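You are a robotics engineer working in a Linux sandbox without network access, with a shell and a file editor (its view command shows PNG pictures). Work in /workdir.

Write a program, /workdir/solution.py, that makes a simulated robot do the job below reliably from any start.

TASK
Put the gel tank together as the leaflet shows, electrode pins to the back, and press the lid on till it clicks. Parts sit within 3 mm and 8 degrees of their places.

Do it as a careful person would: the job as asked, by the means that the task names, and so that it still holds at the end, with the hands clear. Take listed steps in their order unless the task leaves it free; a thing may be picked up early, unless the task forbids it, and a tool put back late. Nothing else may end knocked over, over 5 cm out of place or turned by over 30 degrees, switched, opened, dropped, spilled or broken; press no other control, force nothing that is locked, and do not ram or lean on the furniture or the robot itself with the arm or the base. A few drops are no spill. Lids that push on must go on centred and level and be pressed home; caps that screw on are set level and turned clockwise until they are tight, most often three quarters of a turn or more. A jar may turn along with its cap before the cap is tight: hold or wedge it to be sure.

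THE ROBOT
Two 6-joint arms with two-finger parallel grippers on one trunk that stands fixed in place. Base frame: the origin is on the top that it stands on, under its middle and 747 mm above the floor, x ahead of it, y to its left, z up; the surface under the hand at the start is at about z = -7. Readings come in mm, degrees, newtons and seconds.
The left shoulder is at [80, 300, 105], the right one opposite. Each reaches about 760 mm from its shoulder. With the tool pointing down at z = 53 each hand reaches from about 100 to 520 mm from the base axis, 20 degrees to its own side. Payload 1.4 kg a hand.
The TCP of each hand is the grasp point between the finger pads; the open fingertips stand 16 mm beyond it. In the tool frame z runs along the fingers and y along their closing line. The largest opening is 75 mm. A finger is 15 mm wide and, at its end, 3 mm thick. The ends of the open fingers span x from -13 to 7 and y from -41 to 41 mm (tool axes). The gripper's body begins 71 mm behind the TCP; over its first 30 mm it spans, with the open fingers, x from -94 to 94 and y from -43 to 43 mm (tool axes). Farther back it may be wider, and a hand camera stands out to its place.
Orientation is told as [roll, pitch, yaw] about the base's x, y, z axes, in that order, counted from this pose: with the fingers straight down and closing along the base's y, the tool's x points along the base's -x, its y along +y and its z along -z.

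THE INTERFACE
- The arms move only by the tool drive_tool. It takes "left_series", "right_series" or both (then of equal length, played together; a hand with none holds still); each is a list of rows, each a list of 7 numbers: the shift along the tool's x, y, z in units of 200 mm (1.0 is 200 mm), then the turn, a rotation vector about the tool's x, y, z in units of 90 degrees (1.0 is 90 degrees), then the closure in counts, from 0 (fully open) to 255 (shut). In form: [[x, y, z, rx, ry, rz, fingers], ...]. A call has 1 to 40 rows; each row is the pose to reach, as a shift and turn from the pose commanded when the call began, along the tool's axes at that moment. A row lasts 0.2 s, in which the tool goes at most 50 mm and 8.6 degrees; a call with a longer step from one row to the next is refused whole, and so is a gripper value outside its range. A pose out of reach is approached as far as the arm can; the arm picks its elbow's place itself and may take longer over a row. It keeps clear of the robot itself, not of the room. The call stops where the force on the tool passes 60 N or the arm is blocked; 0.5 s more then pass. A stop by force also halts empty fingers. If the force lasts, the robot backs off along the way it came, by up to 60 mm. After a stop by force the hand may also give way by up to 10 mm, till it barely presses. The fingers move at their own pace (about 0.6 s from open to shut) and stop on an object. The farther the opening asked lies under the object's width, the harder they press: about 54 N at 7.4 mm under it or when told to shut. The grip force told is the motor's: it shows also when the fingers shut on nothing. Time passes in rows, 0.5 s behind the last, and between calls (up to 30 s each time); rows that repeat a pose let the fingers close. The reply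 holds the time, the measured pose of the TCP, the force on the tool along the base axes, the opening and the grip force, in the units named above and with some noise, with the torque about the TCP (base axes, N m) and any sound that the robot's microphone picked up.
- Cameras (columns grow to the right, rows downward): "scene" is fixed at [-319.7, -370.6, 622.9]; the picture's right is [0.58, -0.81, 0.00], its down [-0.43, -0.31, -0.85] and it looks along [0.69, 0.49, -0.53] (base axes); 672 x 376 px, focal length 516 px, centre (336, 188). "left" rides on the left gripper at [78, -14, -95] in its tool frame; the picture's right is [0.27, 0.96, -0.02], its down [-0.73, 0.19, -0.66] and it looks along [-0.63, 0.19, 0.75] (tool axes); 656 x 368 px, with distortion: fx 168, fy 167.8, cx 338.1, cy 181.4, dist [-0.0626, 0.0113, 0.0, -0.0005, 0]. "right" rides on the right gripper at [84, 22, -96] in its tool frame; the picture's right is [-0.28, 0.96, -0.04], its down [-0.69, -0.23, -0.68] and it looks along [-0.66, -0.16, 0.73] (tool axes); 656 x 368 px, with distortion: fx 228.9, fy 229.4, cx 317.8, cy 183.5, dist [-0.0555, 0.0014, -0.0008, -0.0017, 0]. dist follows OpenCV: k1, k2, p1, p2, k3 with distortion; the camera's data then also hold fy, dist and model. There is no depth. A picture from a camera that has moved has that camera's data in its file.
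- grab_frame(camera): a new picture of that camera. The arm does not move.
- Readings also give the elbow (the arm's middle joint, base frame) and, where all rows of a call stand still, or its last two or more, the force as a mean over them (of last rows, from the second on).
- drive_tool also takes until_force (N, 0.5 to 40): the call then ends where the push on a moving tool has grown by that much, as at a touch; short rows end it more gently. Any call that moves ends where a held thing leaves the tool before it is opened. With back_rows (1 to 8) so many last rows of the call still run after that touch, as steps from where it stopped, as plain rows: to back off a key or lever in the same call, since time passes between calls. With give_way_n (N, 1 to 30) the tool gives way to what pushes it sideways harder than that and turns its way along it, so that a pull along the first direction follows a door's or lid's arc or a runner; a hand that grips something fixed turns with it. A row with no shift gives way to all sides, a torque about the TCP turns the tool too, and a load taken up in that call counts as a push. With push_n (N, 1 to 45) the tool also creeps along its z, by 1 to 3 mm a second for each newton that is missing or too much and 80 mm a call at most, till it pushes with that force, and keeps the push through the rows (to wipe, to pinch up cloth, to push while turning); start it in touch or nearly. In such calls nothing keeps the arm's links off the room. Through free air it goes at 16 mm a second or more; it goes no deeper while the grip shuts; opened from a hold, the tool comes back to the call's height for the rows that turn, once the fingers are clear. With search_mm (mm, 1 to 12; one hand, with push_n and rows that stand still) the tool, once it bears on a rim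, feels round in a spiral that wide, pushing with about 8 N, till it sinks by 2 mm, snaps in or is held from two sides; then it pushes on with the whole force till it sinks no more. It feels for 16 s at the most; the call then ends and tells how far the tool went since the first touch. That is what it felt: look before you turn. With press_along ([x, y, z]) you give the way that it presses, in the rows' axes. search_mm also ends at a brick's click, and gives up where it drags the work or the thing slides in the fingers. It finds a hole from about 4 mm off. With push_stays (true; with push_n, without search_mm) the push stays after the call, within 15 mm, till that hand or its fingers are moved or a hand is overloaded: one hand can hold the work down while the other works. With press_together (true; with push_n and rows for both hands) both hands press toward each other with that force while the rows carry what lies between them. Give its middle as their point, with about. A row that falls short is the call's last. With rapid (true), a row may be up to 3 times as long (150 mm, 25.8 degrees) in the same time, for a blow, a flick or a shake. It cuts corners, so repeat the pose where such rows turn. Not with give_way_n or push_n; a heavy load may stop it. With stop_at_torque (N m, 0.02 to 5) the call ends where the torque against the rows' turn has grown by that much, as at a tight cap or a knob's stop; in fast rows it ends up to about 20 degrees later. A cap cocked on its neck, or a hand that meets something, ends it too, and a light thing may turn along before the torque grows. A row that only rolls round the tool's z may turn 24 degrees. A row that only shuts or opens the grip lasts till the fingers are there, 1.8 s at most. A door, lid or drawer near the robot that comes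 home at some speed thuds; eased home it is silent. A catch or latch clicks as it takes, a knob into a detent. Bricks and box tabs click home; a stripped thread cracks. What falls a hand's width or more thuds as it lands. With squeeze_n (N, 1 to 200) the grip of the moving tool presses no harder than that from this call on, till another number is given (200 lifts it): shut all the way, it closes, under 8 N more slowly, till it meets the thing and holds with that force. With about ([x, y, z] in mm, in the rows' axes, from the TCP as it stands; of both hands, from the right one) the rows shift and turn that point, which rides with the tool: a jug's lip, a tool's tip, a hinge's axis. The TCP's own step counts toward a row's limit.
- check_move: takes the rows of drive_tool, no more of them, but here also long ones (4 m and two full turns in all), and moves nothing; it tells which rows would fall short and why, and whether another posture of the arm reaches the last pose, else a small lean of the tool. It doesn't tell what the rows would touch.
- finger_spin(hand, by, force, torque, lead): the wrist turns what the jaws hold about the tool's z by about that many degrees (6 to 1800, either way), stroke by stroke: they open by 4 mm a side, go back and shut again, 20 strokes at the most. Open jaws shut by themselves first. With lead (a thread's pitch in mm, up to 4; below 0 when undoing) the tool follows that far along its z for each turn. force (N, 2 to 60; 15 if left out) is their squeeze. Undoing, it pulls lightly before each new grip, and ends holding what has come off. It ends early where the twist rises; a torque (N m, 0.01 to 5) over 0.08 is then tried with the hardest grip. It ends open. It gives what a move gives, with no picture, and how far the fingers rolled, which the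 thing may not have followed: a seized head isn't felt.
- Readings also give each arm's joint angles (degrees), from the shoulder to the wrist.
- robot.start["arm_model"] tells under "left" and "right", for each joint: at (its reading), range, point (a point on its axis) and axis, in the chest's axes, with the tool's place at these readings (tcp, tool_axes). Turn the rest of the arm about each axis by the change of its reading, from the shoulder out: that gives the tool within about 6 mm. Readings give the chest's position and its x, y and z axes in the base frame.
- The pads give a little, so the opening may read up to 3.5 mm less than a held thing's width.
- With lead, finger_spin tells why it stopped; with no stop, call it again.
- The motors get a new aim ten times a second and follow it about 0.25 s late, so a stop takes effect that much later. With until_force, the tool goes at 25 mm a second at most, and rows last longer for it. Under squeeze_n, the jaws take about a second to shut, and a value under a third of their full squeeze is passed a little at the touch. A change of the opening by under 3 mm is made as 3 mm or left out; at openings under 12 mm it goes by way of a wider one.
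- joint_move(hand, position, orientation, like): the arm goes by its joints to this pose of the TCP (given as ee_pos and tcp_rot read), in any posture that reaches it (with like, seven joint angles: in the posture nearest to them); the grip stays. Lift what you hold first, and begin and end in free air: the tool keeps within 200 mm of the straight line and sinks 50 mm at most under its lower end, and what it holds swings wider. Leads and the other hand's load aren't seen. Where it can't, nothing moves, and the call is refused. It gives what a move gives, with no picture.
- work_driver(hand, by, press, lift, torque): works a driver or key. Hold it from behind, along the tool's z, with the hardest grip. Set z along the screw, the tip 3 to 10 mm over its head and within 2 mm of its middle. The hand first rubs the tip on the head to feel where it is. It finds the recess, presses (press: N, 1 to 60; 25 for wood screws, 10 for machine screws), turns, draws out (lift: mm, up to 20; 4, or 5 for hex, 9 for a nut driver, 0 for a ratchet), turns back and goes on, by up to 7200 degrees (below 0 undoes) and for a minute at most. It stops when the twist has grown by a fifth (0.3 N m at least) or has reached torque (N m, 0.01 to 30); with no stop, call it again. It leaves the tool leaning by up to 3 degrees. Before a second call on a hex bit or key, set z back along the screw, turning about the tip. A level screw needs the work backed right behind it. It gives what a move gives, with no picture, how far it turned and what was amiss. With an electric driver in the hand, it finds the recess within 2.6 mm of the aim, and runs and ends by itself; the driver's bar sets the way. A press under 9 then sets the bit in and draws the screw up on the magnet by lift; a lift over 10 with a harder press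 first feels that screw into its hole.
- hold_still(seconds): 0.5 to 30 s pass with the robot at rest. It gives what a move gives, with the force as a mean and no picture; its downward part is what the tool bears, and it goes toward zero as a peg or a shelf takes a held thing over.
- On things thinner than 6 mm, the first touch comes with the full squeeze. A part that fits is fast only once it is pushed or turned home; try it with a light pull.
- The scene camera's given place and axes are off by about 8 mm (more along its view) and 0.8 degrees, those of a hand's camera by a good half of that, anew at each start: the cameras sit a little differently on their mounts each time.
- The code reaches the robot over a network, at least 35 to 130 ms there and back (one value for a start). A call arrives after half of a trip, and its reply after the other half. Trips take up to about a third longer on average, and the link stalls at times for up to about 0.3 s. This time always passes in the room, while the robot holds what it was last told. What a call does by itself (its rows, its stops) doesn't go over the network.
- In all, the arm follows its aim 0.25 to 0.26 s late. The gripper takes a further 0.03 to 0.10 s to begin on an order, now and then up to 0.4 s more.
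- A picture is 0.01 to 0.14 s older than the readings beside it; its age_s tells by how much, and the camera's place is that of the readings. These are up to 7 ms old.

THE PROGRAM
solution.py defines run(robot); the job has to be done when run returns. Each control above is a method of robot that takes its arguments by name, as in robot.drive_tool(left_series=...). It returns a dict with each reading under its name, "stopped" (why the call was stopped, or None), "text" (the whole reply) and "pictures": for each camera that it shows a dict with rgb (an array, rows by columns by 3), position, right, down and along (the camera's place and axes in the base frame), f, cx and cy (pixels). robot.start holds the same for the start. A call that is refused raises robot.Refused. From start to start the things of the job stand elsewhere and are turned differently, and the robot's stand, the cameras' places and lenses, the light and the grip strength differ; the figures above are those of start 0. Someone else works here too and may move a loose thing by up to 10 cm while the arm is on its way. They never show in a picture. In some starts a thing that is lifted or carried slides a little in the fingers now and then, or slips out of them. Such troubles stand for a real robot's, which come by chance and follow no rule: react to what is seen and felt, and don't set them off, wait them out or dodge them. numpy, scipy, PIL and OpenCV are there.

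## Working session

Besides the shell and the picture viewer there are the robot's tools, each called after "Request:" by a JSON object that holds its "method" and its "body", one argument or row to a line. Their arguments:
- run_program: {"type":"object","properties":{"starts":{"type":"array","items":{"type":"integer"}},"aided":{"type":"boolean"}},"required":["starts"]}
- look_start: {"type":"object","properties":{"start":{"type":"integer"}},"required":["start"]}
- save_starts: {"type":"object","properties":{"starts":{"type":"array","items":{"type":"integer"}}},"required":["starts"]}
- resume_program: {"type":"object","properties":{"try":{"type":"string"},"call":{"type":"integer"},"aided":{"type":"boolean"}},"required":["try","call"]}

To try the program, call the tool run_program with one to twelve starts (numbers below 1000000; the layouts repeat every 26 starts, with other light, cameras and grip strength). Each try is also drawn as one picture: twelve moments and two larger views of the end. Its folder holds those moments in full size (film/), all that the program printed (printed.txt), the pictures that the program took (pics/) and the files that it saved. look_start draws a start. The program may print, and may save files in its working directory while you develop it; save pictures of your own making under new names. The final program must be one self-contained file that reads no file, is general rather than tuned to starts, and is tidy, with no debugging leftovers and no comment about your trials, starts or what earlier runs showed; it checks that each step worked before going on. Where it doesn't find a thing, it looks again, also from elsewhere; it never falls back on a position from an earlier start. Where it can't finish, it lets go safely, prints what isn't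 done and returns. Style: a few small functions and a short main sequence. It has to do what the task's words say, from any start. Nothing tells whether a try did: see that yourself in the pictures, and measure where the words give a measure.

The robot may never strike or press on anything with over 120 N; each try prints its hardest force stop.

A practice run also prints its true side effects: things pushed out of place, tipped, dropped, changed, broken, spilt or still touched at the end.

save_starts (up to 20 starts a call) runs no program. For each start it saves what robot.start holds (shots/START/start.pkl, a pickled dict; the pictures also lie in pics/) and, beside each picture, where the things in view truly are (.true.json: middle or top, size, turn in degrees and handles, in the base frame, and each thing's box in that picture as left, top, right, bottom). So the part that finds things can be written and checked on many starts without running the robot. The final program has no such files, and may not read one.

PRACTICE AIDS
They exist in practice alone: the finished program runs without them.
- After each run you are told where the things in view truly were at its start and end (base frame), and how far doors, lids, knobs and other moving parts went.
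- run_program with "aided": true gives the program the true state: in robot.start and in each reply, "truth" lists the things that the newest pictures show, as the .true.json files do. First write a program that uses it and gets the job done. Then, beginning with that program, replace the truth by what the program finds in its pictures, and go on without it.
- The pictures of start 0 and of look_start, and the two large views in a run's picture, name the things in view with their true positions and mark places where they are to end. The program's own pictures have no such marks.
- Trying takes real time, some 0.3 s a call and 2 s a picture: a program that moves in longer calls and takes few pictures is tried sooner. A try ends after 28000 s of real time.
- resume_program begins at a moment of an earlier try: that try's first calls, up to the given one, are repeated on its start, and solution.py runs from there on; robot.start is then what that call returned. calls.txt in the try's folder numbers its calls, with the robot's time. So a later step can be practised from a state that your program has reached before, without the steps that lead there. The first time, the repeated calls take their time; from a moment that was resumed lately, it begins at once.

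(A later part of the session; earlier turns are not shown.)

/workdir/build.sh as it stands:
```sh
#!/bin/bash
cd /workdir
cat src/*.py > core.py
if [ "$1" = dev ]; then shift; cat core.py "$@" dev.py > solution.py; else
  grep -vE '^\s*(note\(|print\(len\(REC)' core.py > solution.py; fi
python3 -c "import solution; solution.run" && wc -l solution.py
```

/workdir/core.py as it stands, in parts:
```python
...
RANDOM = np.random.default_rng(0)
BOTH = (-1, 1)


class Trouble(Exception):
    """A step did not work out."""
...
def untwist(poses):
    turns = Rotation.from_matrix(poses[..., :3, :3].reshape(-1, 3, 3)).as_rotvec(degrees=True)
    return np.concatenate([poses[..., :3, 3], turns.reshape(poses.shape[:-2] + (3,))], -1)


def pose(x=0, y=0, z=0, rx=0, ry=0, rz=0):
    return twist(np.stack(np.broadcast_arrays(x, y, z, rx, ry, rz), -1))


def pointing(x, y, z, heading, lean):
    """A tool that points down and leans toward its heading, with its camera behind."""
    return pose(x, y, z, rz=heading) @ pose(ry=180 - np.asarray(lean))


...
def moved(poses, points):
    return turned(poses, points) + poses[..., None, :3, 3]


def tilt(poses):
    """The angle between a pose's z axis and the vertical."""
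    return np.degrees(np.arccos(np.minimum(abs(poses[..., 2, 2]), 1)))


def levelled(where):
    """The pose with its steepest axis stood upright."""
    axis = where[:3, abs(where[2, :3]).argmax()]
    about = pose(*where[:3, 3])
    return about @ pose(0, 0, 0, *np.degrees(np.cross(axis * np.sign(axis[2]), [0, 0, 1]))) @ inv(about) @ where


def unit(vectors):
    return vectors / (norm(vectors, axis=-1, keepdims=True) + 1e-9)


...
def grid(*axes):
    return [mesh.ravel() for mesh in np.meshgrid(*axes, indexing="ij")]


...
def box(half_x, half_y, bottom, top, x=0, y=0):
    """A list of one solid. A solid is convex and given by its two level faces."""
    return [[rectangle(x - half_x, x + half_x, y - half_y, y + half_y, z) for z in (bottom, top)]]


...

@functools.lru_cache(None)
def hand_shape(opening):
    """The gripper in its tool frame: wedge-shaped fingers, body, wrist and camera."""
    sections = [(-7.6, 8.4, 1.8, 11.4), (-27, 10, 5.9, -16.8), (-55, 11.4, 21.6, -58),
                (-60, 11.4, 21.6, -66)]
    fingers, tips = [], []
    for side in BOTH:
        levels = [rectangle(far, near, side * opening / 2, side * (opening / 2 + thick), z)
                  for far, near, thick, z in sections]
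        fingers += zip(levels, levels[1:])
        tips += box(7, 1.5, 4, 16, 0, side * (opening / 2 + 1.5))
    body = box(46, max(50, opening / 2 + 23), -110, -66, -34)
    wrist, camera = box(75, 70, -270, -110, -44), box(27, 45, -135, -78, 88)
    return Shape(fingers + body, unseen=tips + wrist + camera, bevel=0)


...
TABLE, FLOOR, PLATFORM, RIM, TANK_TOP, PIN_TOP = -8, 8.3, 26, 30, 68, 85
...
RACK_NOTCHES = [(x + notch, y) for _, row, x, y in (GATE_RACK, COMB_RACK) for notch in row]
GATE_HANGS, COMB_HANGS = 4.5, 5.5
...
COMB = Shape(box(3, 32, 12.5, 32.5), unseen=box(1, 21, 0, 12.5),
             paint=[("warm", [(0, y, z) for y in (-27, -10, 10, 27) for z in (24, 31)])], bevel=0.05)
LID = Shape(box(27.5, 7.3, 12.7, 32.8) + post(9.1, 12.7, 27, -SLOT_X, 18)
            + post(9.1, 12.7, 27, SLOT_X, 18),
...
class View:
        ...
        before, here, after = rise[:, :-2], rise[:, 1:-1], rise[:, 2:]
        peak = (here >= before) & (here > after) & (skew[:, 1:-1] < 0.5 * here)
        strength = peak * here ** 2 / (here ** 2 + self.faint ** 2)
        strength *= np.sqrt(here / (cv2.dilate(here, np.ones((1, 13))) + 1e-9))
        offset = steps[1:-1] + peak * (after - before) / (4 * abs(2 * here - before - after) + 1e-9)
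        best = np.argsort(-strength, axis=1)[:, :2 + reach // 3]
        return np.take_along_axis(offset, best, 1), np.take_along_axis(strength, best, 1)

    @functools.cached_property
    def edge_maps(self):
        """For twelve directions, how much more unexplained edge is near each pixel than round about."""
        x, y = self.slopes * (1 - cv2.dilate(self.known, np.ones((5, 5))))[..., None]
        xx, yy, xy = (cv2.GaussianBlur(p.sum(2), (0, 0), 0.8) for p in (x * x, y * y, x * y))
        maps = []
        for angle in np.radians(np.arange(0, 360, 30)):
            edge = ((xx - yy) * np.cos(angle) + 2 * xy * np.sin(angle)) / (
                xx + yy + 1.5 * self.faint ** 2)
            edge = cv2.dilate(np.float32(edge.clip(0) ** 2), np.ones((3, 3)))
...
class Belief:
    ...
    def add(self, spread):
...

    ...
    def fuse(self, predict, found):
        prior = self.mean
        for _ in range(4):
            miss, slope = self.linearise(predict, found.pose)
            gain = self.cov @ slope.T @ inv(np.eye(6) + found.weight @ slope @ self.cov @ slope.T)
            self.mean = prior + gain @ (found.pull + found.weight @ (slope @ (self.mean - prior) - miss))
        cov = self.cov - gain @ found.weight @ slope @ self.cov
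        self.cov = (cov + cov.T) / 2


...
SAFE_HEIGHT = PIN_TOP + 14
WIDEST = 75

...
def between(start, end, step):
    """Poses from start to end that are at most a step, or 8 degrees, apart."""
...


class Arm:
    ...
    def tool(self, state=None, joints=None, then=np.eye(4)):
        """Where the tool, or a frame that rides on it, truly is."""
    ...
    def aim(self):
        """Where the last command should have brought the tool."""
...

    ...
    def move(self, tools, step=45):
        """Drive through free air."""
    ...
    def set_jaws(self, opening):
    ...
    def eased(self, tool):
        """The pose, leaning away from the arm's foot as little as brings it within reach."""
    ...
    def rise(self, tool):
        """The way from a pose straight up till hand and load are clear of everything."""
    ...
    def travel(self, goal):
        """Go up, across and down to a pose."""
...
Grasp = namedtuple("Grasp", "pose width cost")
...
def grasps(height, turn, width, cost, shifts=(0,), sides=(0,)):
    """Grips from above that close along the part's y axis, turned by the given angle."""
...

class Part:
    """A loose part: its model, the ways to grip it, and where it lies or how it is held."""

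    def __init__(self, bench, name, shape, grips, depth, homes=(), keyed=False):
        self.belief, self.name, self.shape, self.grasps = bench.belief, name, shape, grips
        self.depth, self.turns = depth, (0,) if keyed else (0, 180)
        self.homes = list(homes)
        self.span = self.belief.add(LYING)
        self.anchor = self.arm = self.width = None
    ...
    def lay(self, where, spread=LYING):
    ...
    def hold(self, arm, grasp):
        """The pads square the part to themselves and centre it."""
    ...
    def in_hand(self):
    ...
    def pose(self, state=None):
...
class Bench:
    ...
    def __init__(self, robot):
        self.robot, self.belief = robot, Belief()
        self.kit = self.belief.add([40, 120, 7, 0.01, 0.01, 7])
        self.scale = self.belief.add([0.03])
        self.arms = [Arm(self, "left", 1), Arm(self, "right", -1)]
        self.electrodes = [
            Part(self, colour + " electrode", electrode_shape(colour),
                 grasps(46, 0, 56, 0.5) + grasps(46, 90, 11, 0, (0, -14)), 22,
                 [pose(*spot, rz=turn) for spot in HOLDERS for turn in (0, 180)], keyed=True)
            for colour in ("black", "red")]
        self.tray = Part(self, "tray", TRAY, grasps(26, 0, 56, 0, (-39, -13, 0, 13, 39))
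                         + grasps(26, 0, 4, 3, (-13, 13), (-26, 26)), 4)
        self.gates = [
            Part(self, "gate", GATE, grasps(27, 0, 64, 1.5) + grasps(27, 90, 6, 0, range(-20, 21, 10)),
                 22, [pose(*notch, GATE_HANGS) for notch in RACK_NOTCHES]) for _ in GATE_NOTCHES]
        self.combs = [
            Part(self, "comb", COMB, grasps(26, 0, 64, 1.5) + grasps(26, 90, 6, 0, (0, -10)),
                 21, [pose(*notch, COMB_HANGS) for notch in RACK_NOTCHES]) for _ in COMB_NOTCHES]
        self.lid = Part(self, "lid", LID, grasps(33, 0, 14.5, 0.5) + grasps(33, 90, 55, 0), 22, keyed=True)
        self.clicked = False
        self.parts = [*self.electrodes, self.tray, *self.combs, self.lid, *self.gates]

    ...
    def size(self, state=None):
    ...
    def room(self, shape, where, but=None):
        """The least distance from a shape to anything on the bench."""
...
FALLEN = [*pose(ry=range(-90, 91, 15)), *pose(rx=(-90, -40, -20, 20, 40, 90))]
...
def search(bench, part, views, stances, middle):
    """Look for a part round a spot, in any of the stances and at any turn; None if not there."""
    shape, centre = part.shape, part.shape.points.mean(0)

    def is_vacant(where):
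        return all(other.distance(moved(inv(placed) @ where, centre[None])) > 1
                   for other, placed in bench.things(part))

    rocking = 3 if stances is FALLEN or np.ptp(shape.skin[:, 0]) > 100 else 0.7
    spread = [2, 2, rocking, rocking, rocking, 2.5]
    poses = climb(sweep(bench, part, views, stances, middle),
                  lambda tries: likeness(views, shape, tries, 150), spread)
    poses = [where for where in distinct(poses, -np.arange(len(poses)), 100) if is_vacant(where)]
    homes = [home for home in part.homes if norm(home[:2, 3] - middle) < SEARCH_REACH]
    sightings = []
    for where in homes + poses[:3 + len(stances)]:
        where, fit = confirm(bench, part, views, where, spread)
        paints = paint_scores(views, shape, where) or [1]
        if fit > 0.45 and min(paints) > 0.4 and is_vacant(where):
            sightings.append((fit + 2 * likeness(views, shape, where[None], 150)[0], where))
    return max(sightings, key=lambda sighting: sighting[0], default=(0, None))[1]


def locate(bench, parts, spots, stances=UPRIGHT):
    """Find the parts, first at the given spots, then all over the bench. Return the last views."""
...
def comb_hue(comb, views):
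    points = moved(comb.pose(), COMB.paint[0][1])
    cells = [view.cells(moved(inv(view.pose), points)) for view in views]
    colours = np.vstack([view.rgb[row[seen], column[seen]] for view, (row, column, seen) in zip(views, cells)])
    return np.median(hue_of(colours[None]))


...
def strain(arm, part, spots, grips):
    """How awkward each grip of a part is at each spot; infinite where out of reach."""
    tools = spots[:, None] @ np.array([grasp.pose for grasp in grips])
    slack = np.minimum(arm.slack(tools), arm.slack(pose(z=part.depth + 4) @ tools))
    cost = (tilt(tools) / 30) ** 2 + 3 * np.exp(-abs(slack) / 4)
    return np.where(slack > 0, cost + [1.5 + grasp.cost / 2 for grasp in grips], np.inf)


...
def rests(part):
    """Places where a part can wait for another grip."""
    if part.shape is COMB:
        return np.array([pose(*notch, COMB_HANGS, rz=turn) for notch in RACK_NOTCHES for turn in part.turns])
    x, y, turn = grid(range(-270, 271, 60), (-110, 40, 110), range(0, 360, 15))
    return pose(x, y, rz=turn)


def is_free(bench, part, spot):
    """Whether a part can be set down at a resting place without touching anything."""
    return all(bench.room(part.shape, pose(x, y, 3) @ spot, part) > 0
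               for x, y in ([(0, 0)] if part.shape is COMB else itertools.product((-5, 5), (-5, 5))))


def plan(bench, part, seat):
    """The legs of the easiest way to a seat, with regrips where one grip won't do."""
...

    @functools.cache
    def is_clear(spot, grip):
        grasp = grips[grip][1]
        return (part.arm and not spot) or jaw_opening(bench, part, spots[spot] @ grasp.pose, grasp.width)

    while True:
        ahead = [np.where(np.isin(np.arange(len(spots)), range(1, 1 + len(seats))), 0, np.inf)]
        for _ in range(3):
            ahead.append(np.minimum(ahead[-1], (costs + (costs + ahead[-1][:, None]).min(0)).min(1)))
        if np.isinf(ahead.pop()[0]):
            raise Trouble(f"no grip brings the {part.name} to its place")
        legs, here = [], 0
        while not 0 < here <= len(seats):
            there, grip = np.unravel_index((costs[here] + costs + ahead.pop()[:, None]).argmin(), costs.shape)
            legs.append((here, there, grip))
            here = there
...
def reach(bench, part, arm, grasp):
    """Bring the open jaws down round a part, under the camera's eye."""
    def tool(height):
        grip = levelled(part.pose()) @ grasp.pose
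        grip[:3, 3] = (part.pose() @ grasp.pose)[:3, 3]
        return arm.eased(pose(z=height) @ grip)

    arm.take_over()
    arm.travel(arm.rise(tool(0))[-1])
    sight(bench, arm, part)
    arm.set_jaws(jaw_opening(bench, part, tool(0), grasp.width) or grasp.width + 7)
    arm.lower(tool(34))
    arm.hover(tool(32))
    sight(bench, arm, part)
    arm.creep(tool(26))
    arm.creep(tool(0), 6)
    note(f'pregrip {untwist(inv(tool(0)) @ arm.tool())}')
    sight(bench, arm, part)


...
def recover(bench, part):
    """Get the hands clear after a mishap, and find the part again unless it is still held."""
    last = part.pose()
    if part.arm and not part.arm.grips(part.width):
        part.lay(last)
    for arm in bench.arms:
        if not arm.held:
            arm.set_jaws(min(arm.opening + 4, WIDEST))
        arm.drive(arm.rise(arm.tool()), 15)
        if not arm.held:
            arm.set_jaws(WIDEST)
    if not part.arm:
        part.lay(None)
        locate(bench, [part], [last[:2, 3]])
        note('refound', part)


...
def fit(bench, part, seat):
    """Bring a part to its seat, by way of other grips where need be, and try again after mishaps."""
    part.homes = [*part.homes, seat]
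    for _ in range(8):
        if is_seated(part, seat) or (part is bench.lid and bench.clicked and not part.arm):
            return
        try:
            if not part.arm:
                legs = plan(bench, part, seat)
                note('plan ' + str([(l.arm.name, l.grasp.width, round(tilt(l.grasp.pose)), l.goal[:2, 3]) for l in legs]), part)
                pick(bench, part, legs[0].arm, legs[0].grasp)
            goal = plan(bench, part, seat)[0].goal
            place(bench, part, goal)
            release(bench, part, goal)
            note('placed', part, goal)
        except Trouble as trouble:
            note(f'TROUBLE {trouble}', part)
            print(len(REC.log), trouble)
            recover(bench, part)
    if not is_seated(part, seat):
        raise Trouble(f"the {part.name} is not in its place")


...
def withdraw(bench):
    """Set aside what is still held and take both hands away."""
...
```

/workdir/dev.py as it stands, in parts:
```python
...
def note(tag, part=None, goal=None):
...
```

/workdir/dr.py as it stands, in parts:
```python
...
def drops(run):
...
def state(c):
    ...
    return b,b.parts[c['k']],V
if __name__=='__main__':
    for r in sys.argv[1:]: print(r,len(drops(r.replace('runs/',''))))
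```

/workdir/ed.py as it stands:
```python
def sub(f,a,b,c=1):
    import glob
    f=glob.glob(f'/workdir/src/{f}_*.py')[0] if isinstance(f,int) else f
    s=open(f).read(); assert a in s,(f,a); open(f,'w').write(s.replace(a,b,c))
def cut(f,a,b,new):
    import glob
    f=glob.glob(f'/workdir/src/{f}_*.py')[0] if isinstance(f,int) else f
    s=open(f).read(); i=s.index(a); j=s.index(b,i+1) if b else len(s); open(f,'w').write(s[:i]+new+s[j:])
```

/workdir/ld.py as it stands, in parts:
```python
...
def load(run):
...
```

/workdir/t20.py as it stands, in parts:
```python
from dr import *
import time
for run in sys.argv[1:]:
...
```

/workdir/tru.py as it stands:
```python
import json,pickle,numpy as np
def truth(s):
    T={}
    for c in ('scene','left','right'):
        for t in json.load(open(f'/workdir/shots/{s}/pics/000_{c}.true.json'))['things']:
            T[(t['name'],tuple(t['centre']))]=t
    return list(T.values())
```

```bash
cd /workdir && cat t21.py; python3 - <<'EOF'
from dr import *
for s in (4,7,9,15,18,20):
    run=f'017_start{s}'; F=pickle.load(open(f'v/{run}.found.pkl','rb'))
    for c in drops(run):
        w=F.get(c['k']); print(s,c['k'],c['name'],None if w is None else (w[:3,3].round(), w[2,:3].round(2)))
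EOF
```

```text
from dr import *
ims=[]
for a in sys.argv[1:]:
    n,k=a.split(':'); run=n if '_' in n else '017_start'+n; c=drops(run)[int(k)]; b,p,V=state(c); w=pickle.load(open(f'v/{run}.found.pkl','rb'))[c['k']]
    for v in V:
        z=3; im=overlay(v,b.things()+([(p.shape,w)] if w is not None else []),z); m=cv2.dilate((im==(0,255,0)).all(2).astype(np.uint8),np.ones((2,2))); im[m>0]=(0,255,0)
        u=v.project(moved(inv(v.pose),np.array([[*c['spot'],20.]])))[0]; ims.append(cv2.getRectSubPix(im,(660,480),tuple(u*z)))
mont(ims,3,'v/a.png',1)
4 1 red electrode (array([-200.,  -34.,   28.]), array([ 0.  , -1.  ,  0.01]))
4 0 black electrode (array([194.,  78.,  -1.]), array([ 0.01, -0.01,  1.  ]))
4 7 gate (array([ 12., -51.,  11.]), array([ 0.33, -0.11,  0.94]))
4 5 comb None
7 1 red electrode (array([-152.,  -78.,   -1.]), array([ 0.  , -0.01,  1.  ]))
7 0 black electrode (array([80., 84.,  5.]), array([-1., -0.,  0.]))
7 7 gate (array([137., -58.,   0.]), array([-0.44,  0.01,  0.9 ]))
7 4 comb (array([-211.,  -23.,    4.]), array([0.96, 0.12, 0.26]))
9 1 red electrode (array([175.,  86.,  -0.]), array([0.01, 0.  , 1.  ]))
9 0 black electrode (array([-174.,  -46.,   10.]), array([ 0.12, -0.34,  0.93]))
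9 7 gate (array([157., -63.,  12.]), array([0.04, 0.25, 0.97]))
9 3 comb (array([-210.,  -36.,    9.]), array([-0.52,  0.34,  0.78]))Traceback (most recent call last):
  File "<stdin>", line 3, in <module>
FileNotFoundError: [Errno 2] No such file or directory: 'v/017_start15.found.pkl'
```

```bash
cd /workdir && python3 t21.py 7:3 9:3 && ls v/*.found.pkl
```

```text
v/017_start18.found.pkl
v/017_start20.found.pkl
v/017_start4.found.pkl
v/017_start7.found.pkl
v/017_start9.found.pkl
```

View /workdir/v/a.png

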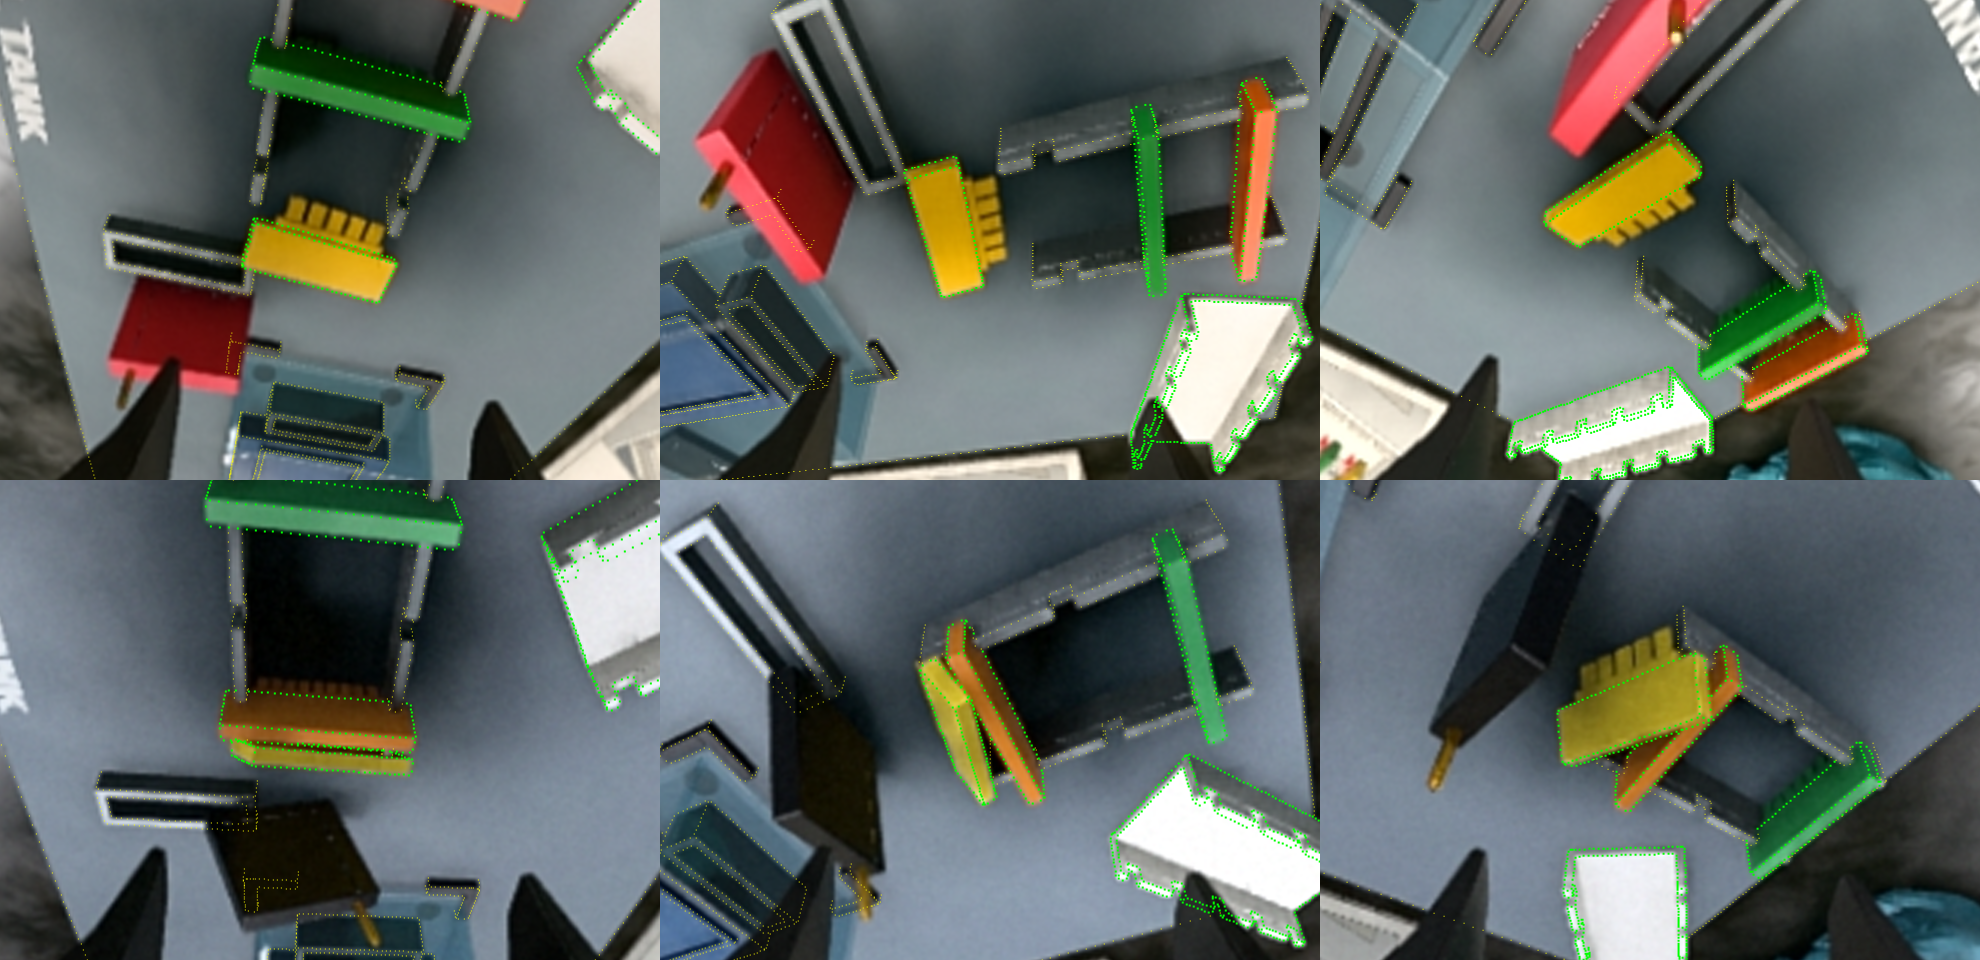

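```bash
cd /workdir && cp -r src keep/src017 && python3 - <<'EOF'
from ed import *
cut(1,'def levelled','def unit','''def levelled(where):
    """The pose with its steepest axis stood upright, if it is nearly so."""
    axis = where[:3, abs(where[2, :3]).argmax()]
    about, turn = pose(*where[:3, 3]), np.degrees(np.cross(axis * np.sign(axis[2]), [0, 0, 1]))
    return about @ pose(0, 0, 0, *turn) @ inv(about) @ where if norm(turn) < 14 else where


''')
sub(1,'''for y in (-27, -10, 10, 27) for z in (24, 31)])], bevel=0.05)''','''for y in (-27, -10, 10, 27) for z in (24, 31)]
                     + [(0, y, 6) for y in (-16, -8, 8, 16)])], bevel=0.05)''')
sub(1,'box(7, 1.5, 4, 16, 0,','box(7, 1.5, 4, FINGERTIP - 1.5, 0,')
sub(1,'''@functools.lru_cache(None)
def hand_shape''','''@functools.cache
def hand_shape''')
sub(1,'WIDEST = 75','WIDEST, FINGERTIP = 75, 16')
sub(5,'COMB.paint[0][1])','COMB.paint[0][1][:8])')
sub(4,'''class Part:''','''def tip_grasps(height, width, thickness):
    """Grips by the very fingertips, for a plate that has fallen on its face."""
    ways = itertools.product((0, 180), BOTH, range(45, 136, 15), (1, 2.5))
    return [Grasp(pose(rz=flip) @ pose(side * (thickness / 2 - spare - 7 * abs(np.cos(np.radians(lean)))))
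                  @ pointing(0, 0, height, 0, side * lean) @ pose(z=-FINGERTIP), width, 8 + 2 * spare)
            for flip, side, lean, spare in ways]


class Part:''')
sub(4,'grasps(46, 90, 11, 0, (0, -14)), 22,','grasps(46, 90, 11, 0, (0, -14)) + tip_grasps(42, 56, 11), 22,')
sub(4,'range(-20, 21, 10)),\n                 22,','range(-20, 21, 10))\n                 + tip_grasps(21, 64, 6), 22,')
sub(4,'grasps(26, 90, 6, 0, (0, -10)),\n                 21,','grasps(26, 90, 6, 0, (0, -10))\n                 + tip_grasps(20, 64, 6), 21,')
sub(5,'if fit > 0.45 and min(paints) > 0.4 and is_vacant(where):','if fit > 0.45 and min(paints) > 0.4 and is_vacant(where):\n            note(f"sighting {part.name} {fit:.2f} room {bench.room(shape, where, part):.1f} {untwist(where)}")')
sub(6,'''    return np.where(slack > 0, cost''','''    lowest = moved(tools, np.vstack(hand_shape(WIDEST).corners[-3:]))[..., 2].min(-1)
    return np.where((slack > 0) & (lowest > 2), cost''')
sub(6,'''    if part.shape is COMB:
        return np.array([pose(*notch, COMB_HANGS, rz=turn) for notch in RACK_NOTCHES for turn in part.turns])
    x, y, turn = grid(range(-270, 271, 60), (-110, 40, 110), range(0, 360, 15))
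    return pose(x, y, rz=turn)
''','''    x, y, turn = grid(range(-270, 271, 60), (-110, 40, 110), range(0, 360, 15))
    spots = pose(x, y, rz=turn)
    face = pose(z=part.shape.skin[:, 0].max(), ry=-90 * np.sign(part.pose()[2, 0]))
    flat = spots @ face @ pose(z=-part.shape.skin[:, 2].mean())
    if part.shape is COMB:
        spots = [pose(*notch, COMB_HANGS, rz=turn) for notch in RACK_NOTCHES for turn in part.turns]
    return np.array([*spots, *(flat if tilt(part.pose()) > 40 else ())])
''')
sub(6,'''    return all(bench.room(part.shape, pose(x, y, 3) @ spot, part) > 0
               for x, y in ([(0, 0)] if part.shape is COMB else itertools.product((-5, 5), (-5, 5))))''','''    spare = 0 if part.shape is COMB and tilt(spot) < 1 else 5
    return all(bench.room(part.shape, pose(spare * x, spare * y, 3) @ spot, part) > 0
               for x in BOTH for y in BOTH)''')
sub(6,'for _ in range(3):','for _ in range(4):')
sub(7,'''        return arm.eased(pose(z=height) @ grip)''','''        return arm.eased(pose(*height * unit([0, 0, 1] - grip[2, 1] * grip[:3, 1])) @ grip)''')
sub(7,'arm.travel(arm.rise(tool(0))[-1])','arm.travel(arm.rise(tool(34))[-1])')
sub(7,'locate(bench, [part], [last[:2, 3]])','locate(bench, [part], [last[:2, 3]], FALLEN)')
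sub(7,'for _ in range(8):','for _ in range(12):')
EOF
./build.sh dev
cat > t23.py <<'EOF'
"""plan for dropped parts found by t20, and for random flat poses"""
from dr import *
import time
core.note=lambda *a:None
def show(b,p,seat):
    t=time.time()
    try:
        L=plan(b,p,seat); at=[p.pose()]+[l.goal for l in L]
        s=' + '.join(f"{l.arm.name[0]} w{l.grasp.width:.0f} c{l.grasp.cost:.0f} T{tilt(a@l.grasp.pose):.0f}/{tilt(l.goal@l.grasp.pose):.0f} ->{l.goal[:2,3].round()}{'F' if tilt(l.goal)>40 else ''}" for l,a in zip(L,at))
    except Trouble as e: s='NONE'
    return s+' %.0fs'%(time.time()-t)
def seat_of(b,p): return pose(92 if 'red' in p.name else -92,0,FLOOR) if 'elec' in p.name else pose(-52,0,30.5) if p.name=='gate' else pose(0,0,31.5)
if __name__=='__main__':
  for run in sys.argv[1:]:
    run=run.replace('runs/',''); F=pickle.load(open(f'v/{run}.found.pkl','rb'))
    for c in drops(run):
        b,p,V=state(c); w=F.get(c['k'])
        if w is None: continue
        p.lay(w); print(run[9:],p.name[:5],w[:3,3].round(),w[2,:3].round(1),show(b,p,seat_of(b,p)),flush=True)
EOF
sed -i 's/^import time$/import time\ncore.note=lambda *a:None/' t20.py
export OMP_NUM_THREADS=1 OPENBLAS_NUM_THREADS=1
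(python3 t20.py runs/017_start15 > v/o1.txt 2>&1; ONLY=comb python3 t20.py runs/017_start{7,9} >> v/o1.txt 2>&1 ) &
python3 t23.py runs/017_start{4,7,9,18,20}; wait; cat v/o1.txt
```

```text
1403 solution.py
4 red e [-200.  -34.   28.] [ 0. -1.  0.] NONE 0s
Traceback (most recent call last):
  File "/workdir/t20.py", line 15, in <module>
    w=found[c['k']]=search(b,p,V,FALLEN,c['spot'])
                    ~~~~~~^^^^^^^^^^^^^^^^^^^^^^^^
  File "/workdir/core.py", line 1009, in search
    where, fit = confirm(bench, part, views, where, spread)
                 ~~~~~~~^^^^^^^^^^^^^^^^^^^^^^^^^^^^^^^^^^^
  File "/workdir/t20.py", line 13, in spy
    r=confirm(*a); L.append((r[1],2*likeness(V,p.shape,r[0][None],150)[0],r[0])); return r
  File "/workdir/core.py", line 946, in confirm
    index = visible(view, part.shape, expected, bench.blockers(view.pose, part)[2:])
                                                ~~~~~~~~~~~~~~^^^^^^^^^^^^^^^^^
  File "/workdir/core.py", line 792, in blockers
    hands = [(hand_shape(round(arm.opening)), self.hand(arm.tool()), 1.2) for arm in self.arms]
              ~~~~~~~~~~^^^^^^^^^^^^^^^^^^^^
  File "/workdir/core.py", line 199, in hand_shape
    tips += box(7, 1.5, 4, FINGERTIP - 1.5, 0, side * (opening / 2 + 1.5))
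                           ^^^^^^^^^
NameError: name 'FINGERTIP' is not defined
Traceback (most recent call last):
  File "/workdir/t20.py", line 15, in <module>
    w=found[c['k']]=search(b,p,V,FALLEN,c['spot'])
                    ~~~~~~^^^^^^^^^^^^^^^^^^^^^^^^
  File "/workdir/core.py", line 1009, in search
    where, fit = confirm(bench, part, views, where, spread)
                 ~~~~~~~^^^^^^^^^^^^^^^^^^^^^^^^^^^^^^^^^^^
  File "/workdir/t20.py", line 13, in spy
    r=confirm(*a); L.append((r[1],2*likeness(V,p.shape,r[0][None],150)[0],r[0])); return r
  File "/workdir/core.py", line 946, in confirm
    index = visible(view, part.shape, expected, bench.blockers(view.pose, part)[2:])
                                                ~~~~~~~~~~~~~~^^^^^^^^^^^^^^^^^
  File "/workdir/core.py", line 792, in blockers
    hands = [(hand_shape(round(arm.opening)), self.hand(arm.tool()), 1.2) for arm in self.arms]
              ~~~~~~~~~~^^^^^^^^^^^^^^^^^^^^
  File "/workdir/core.py", line 199, in hand_shape
    tips += box(7, 1.5, 4, FINGERTIP - 1.5, 0, side * (opening / 2 + 1.5))
                           ^^^^^^^^^
NameError: name 'FINGERTIP' is not definedTraceback (most recent call last):
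  File "<stdin>", line 16, in <module>
  File "/workdir/ed.py", line 4, in sub
    s=open(f).read(); assert a in s,(f,a); open(f,'w').write(s.replace(a,b,c))
                             ^^^^^^
AssertionError: ('/workdir/src/1_geometry.py', 'WIDEST = 75')
Traceback (most recent call last):
  File "/workdir/t23.py", line 19, in <module>
    p.lay(w); print(run[9:],p.name[:5],w[:3,3].round(),w[2,:3].round(1),show(b,p,seat_of(b,p)),flush=True)
                                                                        ~~~~^^^^^^^^^^^^^^^^^^
  File "/workdir/t23.py", line 8, in show
    L=plan(b,p,seat); at=[p.pose()]+[l.goal for l in L]
  File "/workdir/core.py", line 1144, in plan
    elif not is_clear(spot, grip):
             ~~~~~~~~^^^^^^^^^^^^
  File "/workdir/core.py", line 1126, in is_clear
    return (part.arm and not spot) or jaw_opening(bench, part, spots[spot] @ grasp.pose, grasp.width)
                                      ~~~~~~~~~~~^^^^^^^^^^^^^^^^^^^^^^^^^^^^^^^^^^^^^^^^^^^^^^^^^^^^
  File "/workdir/core.py", line 1090, in jaw_opening
    return next((opening for opening, margin in zip(openings, (4, 3, 1.5))
  File "/workdir/core.py", line 1091, in <genexpr>
    if bench.room(hand_shape(opening), bench.hand(tool), part) > margin), None)
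                  ~~~~~~~~~~^^^^^^^^^
  File "/workdir/core.py", line 199, in hand_shape
    tips += box(7, 1.5, 4, FINGERTIP - 1.5, 0, side * (opening / 2 + 1.5))
                           ^^^^^^^^^
NameError: name 'FINGERTIP' is not defined
```

```bash
cd /workdir && python3 - <<'EOF'
from ed import *
sub(3,'WIDEST = 75\n','')
sub(1,'BOTH = (-1, 1)\n','BOTH = (-1, 1)\nWIDEST, FINGERTIP = 75, 16\n')
sub(5,'COMB.paint[0][1])','COMB.paint[0][1][:8])')
sub(4,'''class Part:''','''def tip_grasps(height, width, thickness):
    """Grips by the very fingertips, for a plate that has fallen on its face."""
    ways = itertools.product((0, 180), BOTH, range(45, 136, 15), (1, 2.5))
    return [Grasp(pose(rz=flip) @ pose(side * (thickness / 2 - spare - 7 * abs(np.cos(np.radians(lean)))))
                  @ pointing(0, 0, height, 0, side * lean) @ pose(z=-FINGERTIP), width, 8 + 2 * spare)
            for flip, side, lean, spare in ways]


class Part:''')
sub(4,'grasps(46, 90, 11, 0, (0, -14)), 22,','grasps(46, 90, 11, 0, (0, -14)) + tip_grasps(42, 56, 11), 22,')
sub(4,'range(-20, 21, 10)),\n                 22,','range(-20, 21, 10))\n                 + tip_grasps(21, 64, 6), 22,')
sub(4,'grasps(26, 90, 6, 0, (0, -10)),\n                 21,','grasps(26, 90, 6, 0, (0, -10))\n                 + tip_grasps(20, 64, 6), 21,')
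sub(5,'if fit > 0.45 and min(paints) > 0.4 and is_vacant(where):','if fit > 0.45 and min(paints) > 0.4 and is_vacant(where):\n            note(f"sighting {part.name} {fit:.2f} room {bench.room(shape, where, part):.1f} {untwist(where)}")')
sub(6,'''    return np.where(slack > 0, cost''','''    lowest = moved(tools, np.vstack(hand_shape(WIDEST).corners[-3:]))[..., 2].min(-1)
    return np.where((slack > 0) & (lowest > 2), cost''')
sub(6,'corners[-3:]','corners[-2:]')
sub(6,'''    if part.shape is COMB:
        return np.array([pose(*notch, COMB_HANGS, rz=turn) for notch in RACK_NOTCHES for turn in part.turns])
    x, y, turn = grid(range(-270, 271, 60), (-110, 40, 110), range(0, 360, 15))
    return pose(x, y, rz=turn)
''','''    x, y, turn = grid(range(-270, 271, 60), (-110, 40, 110), range(0, 360, 15))
    spots = pose(x, y, rz=turn)
    face = pose(z=part.shape.skin[:, 0].max(), ry=-90 * np.sign(part.pose()[2, 0]))
    flat = spots @ face @ pose(z=-part.shape.skin[:, 2].mean())
    if part.shape is COMB:
        spots = [pose(*notch, COMB_HANGS, rz=turn) for notch in RACK_NOTCHES for turn in part.turns]
    return np.array([*spots, *(flat if tilt(part.pose()) > 40 else ())])
''')
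sub(6,'''    return all(bench.room(part.shape, pose(x, y, 3) @ spot, part) > 0
               for x, y in ([(0, 0)] if part.shape is COMB else itertools.product((-5, 5), (-5, 5))))''','''    spare = 0 if part.shape is COMB and tilt(spot) < 1 else 5
    return all(bench.room(part.shape, pose(spare * x, spare * y, 3) @ spot, part) > 0
               for x in BOTH for y in BOTH)''')
sub(6,'for _ in range(3):','for _ in range(4):')
sub(7,'''        return arm.eased(pose(z=height) @ grip)''','''        return arm.eased(pose(*height * unit([0, 0, 1] - grip[2, 1] * grip[:3, 1])) @ grip)''')
sub(7,'arm.travel(arm.rise(tool(0))[-1])','arm.travel(arm.rise(tool(34))[-1])')
sub(7,'locate(bench, [part], [last[:2, 3]])','locate(bench, [part], [last[:2, 3]], FALLEN)')
sub(7,'for _ in range(8):','for _ in range(12):')
EOF
./build.sh dev
export OMP_NUM_THREADS=1 OPENBLAS_NUM_THREADS=1
(python3 t20.py runs/017_start15 > v/o1.txt 2>&1; ONLY=comb python3 t20.py runs/017_start{7,9} >> v/o1.txt 2>&1 ) &
timeout 500 python3 t23.py runs/017_start{4,7,9,18,20}; wait; cat v/o1.txt
```

```text
1417 solution.py
4 red e [-200.  -34.   28.] [ 0. -1.  0.] NONE 1s
4 black [194.  78.  -1.] [ 0. -0.  1.] r w56 c0 T10/10 ->[-92.   0.] 1s
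4 gate [ 12. -51.  11.] [ 0.3 -0.1  0.9] NONE 24s
7 red e [-152.  -78.   -1.] [ 0. -0.  1.] r w11 c0 T6/5 ->[92.  0.] 1s
7 black [80. 84.  5.] [-1. -0.  0.] NONE 3s
7 gate [137. -58.   0.] [-0.4  0.   0.9] l w6 c1 T38/30 ->[-52.   0.] 13s
7 comb [-211.  -23.    4.] [1.  0.1 0.3] l w64 c10 T7/15 ->[-26. -94.]F + r w64 c10 T45/45 ->[157. -60.] + r w6 c0 T0/0 ->[0. 0.] 4s
9 red e [175.  86.  -0.] [0. 0. 1.] r w56 c0 T1/0 ->[92.  0.] 0s
9 black [-174.  -46.   10.] [ 0.1 -0.3  0.9] l w11 c0 T9/15 ->[-92.   0.] 0s
9 gate [157. -63.  12.] [0.  0.3 1. ] r w6 c0 T5/10 ->[-52.   0.] 1s
9 comb [-210.  -36.    9.] [-0.5  0.3  0.8] NONE 6s
18 red e [-94. -82.   6.] [ 1. -0.  0.] r w56 c10 T44/45 ->[  90. -110.] + r w11 c0 T5/5 ->[92.  0.] 3s
18 black [115. 107.   5.] [-1.  0.  0.] r w56 c10 T16/15 ->[ -9. -73.]F + r w56 c10 T45/45 ->[-270. -110.] + l w56 c0 T5/5 ->[-92.   0.] 10s
18 gate [157. -62.  12.] [0.  0.2 1. ] r w6 c0 T2/10 ->[-52.   0.] 1s
18 comb [-270.  -30.    5.] [ 0. -0.  1.] l w6 c0 T10/10 ->[0. 0.] 0s
20 red e [-171.  -94.   19.] [ 1.  -0.  -0.2] r w56 c10 T13/0 ->[229. -99.]F + r w56 c10 T45/45 ->[  90. -110.] + r w11 c0 T0/0 ->[92.  0.] 7s
20 black [138.  94.  13.] [1.  0.3 0. ] NONE 2s
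20 gate [  7. -47.   4.] [ 0.5 -0.2  0.9] NONE 24s
20 comb [-237.  -30.    5.] [-0. -0.  1.] l w6 c0 T15/15 ->[0. 0.] 0s
15 red e 50s true [133.  77.  30.  42.] got (array([132.,  77.,  31.,  42.]), np.float64(-0.6)) ['0.71+1.39', '0.63+1.39', '0.51+1.24']
15 black 48s true [-175.  -86.   37.    0.] got (array([-175.,  -85.,   38.,    0.]), np.float64(-0.2)) ['0.66+1.41', '0.66+1.40', '0.51+1.38']
15 gate 75s true [157. -61.  21.   0.] got (array([157., -60.,  21.,   2.]), np.float64(-0.1)) ['0.67+0.47', '0.66+0.47', '0.64+0.47']
15 comb 20s true [-302.  -30.   21.    0.] got (array([-303.,  -29.,   22.,    1.]), np.float64(0.5)) ['0.67+1.52', '0.64+1.52', '0.62+1.52']
7 comb 20s true [-196.  -24.    7.   75.] got (array([-196.,  -25.,    8.,   75.]), np.float64(0.4)) ['0.68+1.85', '0.65+1.87', '0.67+1.85']
9 comb 20s true [-219.  -29.   21.   36.] got (array([-218.,  -29.,   22.,   38.]), np.float64(0.1)) ['0.64+1.54', '0.55+1.46', '0.51+1.38']
```

```bash
cd /workdir && python3 - <<'EOF'
from ed import *
cut(4,'def tip_grasps','class Part:','''def tip_grasps(*size):
    """Grips from all sides for a plate that has fallen over: the fingertips stay within its outline."""
    tools = [pose(z=size[2] / 2) @ frame @ pose(ry=lean) @ pose(rz=flip) for flip in (0, 180)
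             for frame in (pose(), pose(rz=90), pose(rx=90)) for lean in range(0, 360, 15)]
    for tool, spare in itertools.product(tools, (1, 2.5)):
        across, closing, along = abs(tool[:3, :3].T)
        depth = min((np.divide(size, 2) - spare - 7 * across) / (along + 1e-6))
        if depth > -7 and tool[2, 2] < 0.6:
            yield Grasp(tool @ pose(z=min(depth, 14 - 9 * spare) - FINGERTIP), closing @ size, 8 + 2 * spare)


''')
sub(4,'tip_grasps(42, 56, 11)','list(tip_grasps(11, 56, 56))')
sub(4,'tip_grasps(21, 64, 6)','list(tip_grasps(6, 64, 33.7))')
sub(4,'tip_grasps(20, 64, 6)','list(tip_grasps(6, 64, 32.5))')
sub(6,'ry=-90 * np.sign(part.pose()[2, 0]))','ry=np.resize((90, -90), len(spots)))')
sub(6,'tilt(part.pose()) > 40','tilt(part.pose()) > 20')
EOF
./build.sh dev
export OMP_NUM_THREADS=1 OPENBLAS_NUM_THREADS=1
timeout 500 python3 t23.py runs/017_start{4,7,9} > v/o1.txt &
timeout 500 python3 t23.py runs/017_start{15,18,20}; wait; cat v/o1.txt
```

```text
1420 solution.py
15 red e [157.  81.   3.] [-0.7 -0.   0.7] r w11 c0 T42/5 ->[ -30. -110.] + r w11 c0 T0/0 ->[92.  0.] 12s
15 black [-175.  -85.   -0.] [ 0. -0.  1.] r w11 c0 T5/5 ->[-92.   0.] 1s
15 gate [156. -60.   4.] [-0.  0.  1.] r w6 c0 T2/0 ->[-52.   0.] 1s
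15 comb [-303.  -29.    6.] [-0.  0.  1.] l w6 c0 T20/20 ->[0. 0.] 0s
18 red e [-94. -82.   6.] [ 1. -0.  0.] r w56 c10 T44/45 ->[ -30. -110.] + r w11 c0 T5/5 ->[92.  0.] 6s
18 black [115. 107.   5.] [-1.  0.  0.] r w56 c13 T15/15 ->[-127.  -89.]F + l w56 c10 T45/45 ->[-210. -110.] + l w11 c0 T5/5 ->[-92.   0.] 16s
18 gate [157. -62.  12.] [0.  0.2 1. ] r w6 c0 T2/10 ->[-52.   0.] 1s
18 comb [-270.  -30.    5.] [ 0. -0.  1.] l w6 c0 T10/10 ->[0. 0.] 0s
20 red e [-171.  -94.   19.] [ 1.  -0.  -0.2] r w56 c10 T27/15 ->[ 41. -69.]F + r w56 c10 T45/45 ->[210.  40.] + r w11 c0 T0/0 ->[92.  0.] 7s
20 black [138.  94.  13.] [1.  0.3 0. ] r w56 c10 T1/15 ->[229. -99.]F + r w56 c10 T45/45 ->[-270. -110.] + l w11 c0 T5/5 ->[-92.   0.] 6s
20 gate [  7. -47.   4.] [ 0.5 -0.2  0.9] NONE 29s
20 comb [-237.  -30.    5.] [-0. -0.  1.] l w6 c0 T15/15 ->[0. 0.] 0s
4 red e [-200.  -34.   28.] [ 0. -1.  0.] l w56 c10 T45/45 ->[-307. -131.]F + l w56 c10 T0/0 ->[-307.  -89.]F + l w56 c10 T45/45 ->[  90. -110.] + r w11 c0 T0/0 ->[92.  0.] 18s
4 black [194.  78.  -1.] [ 0. -0.  1.] r w56 c0 T10/10 ->[-92.   0.] 1s
4 gate [ 12. -51.  11.] [ 0.3 -0.1  0.9] NONE 31s
7 red e [-152.  -78.   -1.] [ 0. -0.  1.] r w11 c0 T6/5 ->[92.  0.] 1s
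7 black [80. 84.  5.] [-1. -0.  0.] r w56 c10 T15/15 ->[233. -89.]F + r w56 c10 T45/45 ->[ -30. -110.] + r w11 c0 T5/5 ->[-92.   0.] 16s
7 gate [137. -58.   0.] [-0.4  0.   0.9] l w6 c1 T38/30 ->[-52.   0.] 15s
7 comb [-211.  -23.    4.] [-1.  -0.1  0.3] l w64 c10 T7/15 ->[-284. -102.]F + l w64 c13 T45/45 ->[0. 0.] 3s
9 red e [175.  86.  -0.] [0. 0. 1.] r w56 c0 T1/0 ->[92.  0.] 1s
9 black [-174.  -46.   10.] [ 0.1 -0.3  0.9] l w11 c0 T9/15 ->[-92.   0.] 2s
9 gate [157. -63.  12.] [0.  0.3 1. ] r w6 c0 T5/10 ->[-52.   0.] 1s
9 comb [-211.  -36.    9.] [-0.5  0.3  0.8] NONE 10s
```

```bash
cd /workdir
cat > ex7.py <<'EOF'

# recovery experiment: each plate is let fall once, then the ordinary code has to cope
_pick, _fit, _dropped = pick, fit, set()
def pick(bench, part, arm, grasp):
    if id(part) in _dropped or part in (bench.tray, bench.lid, bench.gates[1], bench.combs[0], bench.combs[1]):
        return _pick(bench, part, arm, grasp)
    _dropped.add(id(part)); r = bench.robot.start
    rng = np.random.default_rng(len(_dropped) + int(abs(r['left_ee_pos'][0] * 977 + r['right_ee_pos'][2] * 131 + r['pictures']['left']['f'] * 50)))
    goal = plan(bench, part, part.homes[-1])[0].goal
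    reach(bench, part, arm, grasp); arm.set_jaws(0); part.hold(arm, grasp)
    up = between(arm.aim(), arm.rise(arm.aim())[-1], 10)
    path = up + between(up[-1], arm.rise(goal @ inv(part.in_hand()))[-1], 10)
    arm.move(path[:rng.integers(7, 15)], 20)
    arm.set_jaws(min(arm.opening + 6, WIDEST)); arm.move([arm.eased(pose(z=40) @ arm.aim())]); arm.set_jaws(0)
    raise Trouble(f'DROP {part.name}')
def fit(bench, part, seat):
    try: _fit(bench, part, seat)
    except Trouble as e:
        print(len(REC.log), 'GAVE UP', e); withdraw(bench)
EOF
./build.sh dev ex7.py
```

```text
1439 solution.py
```

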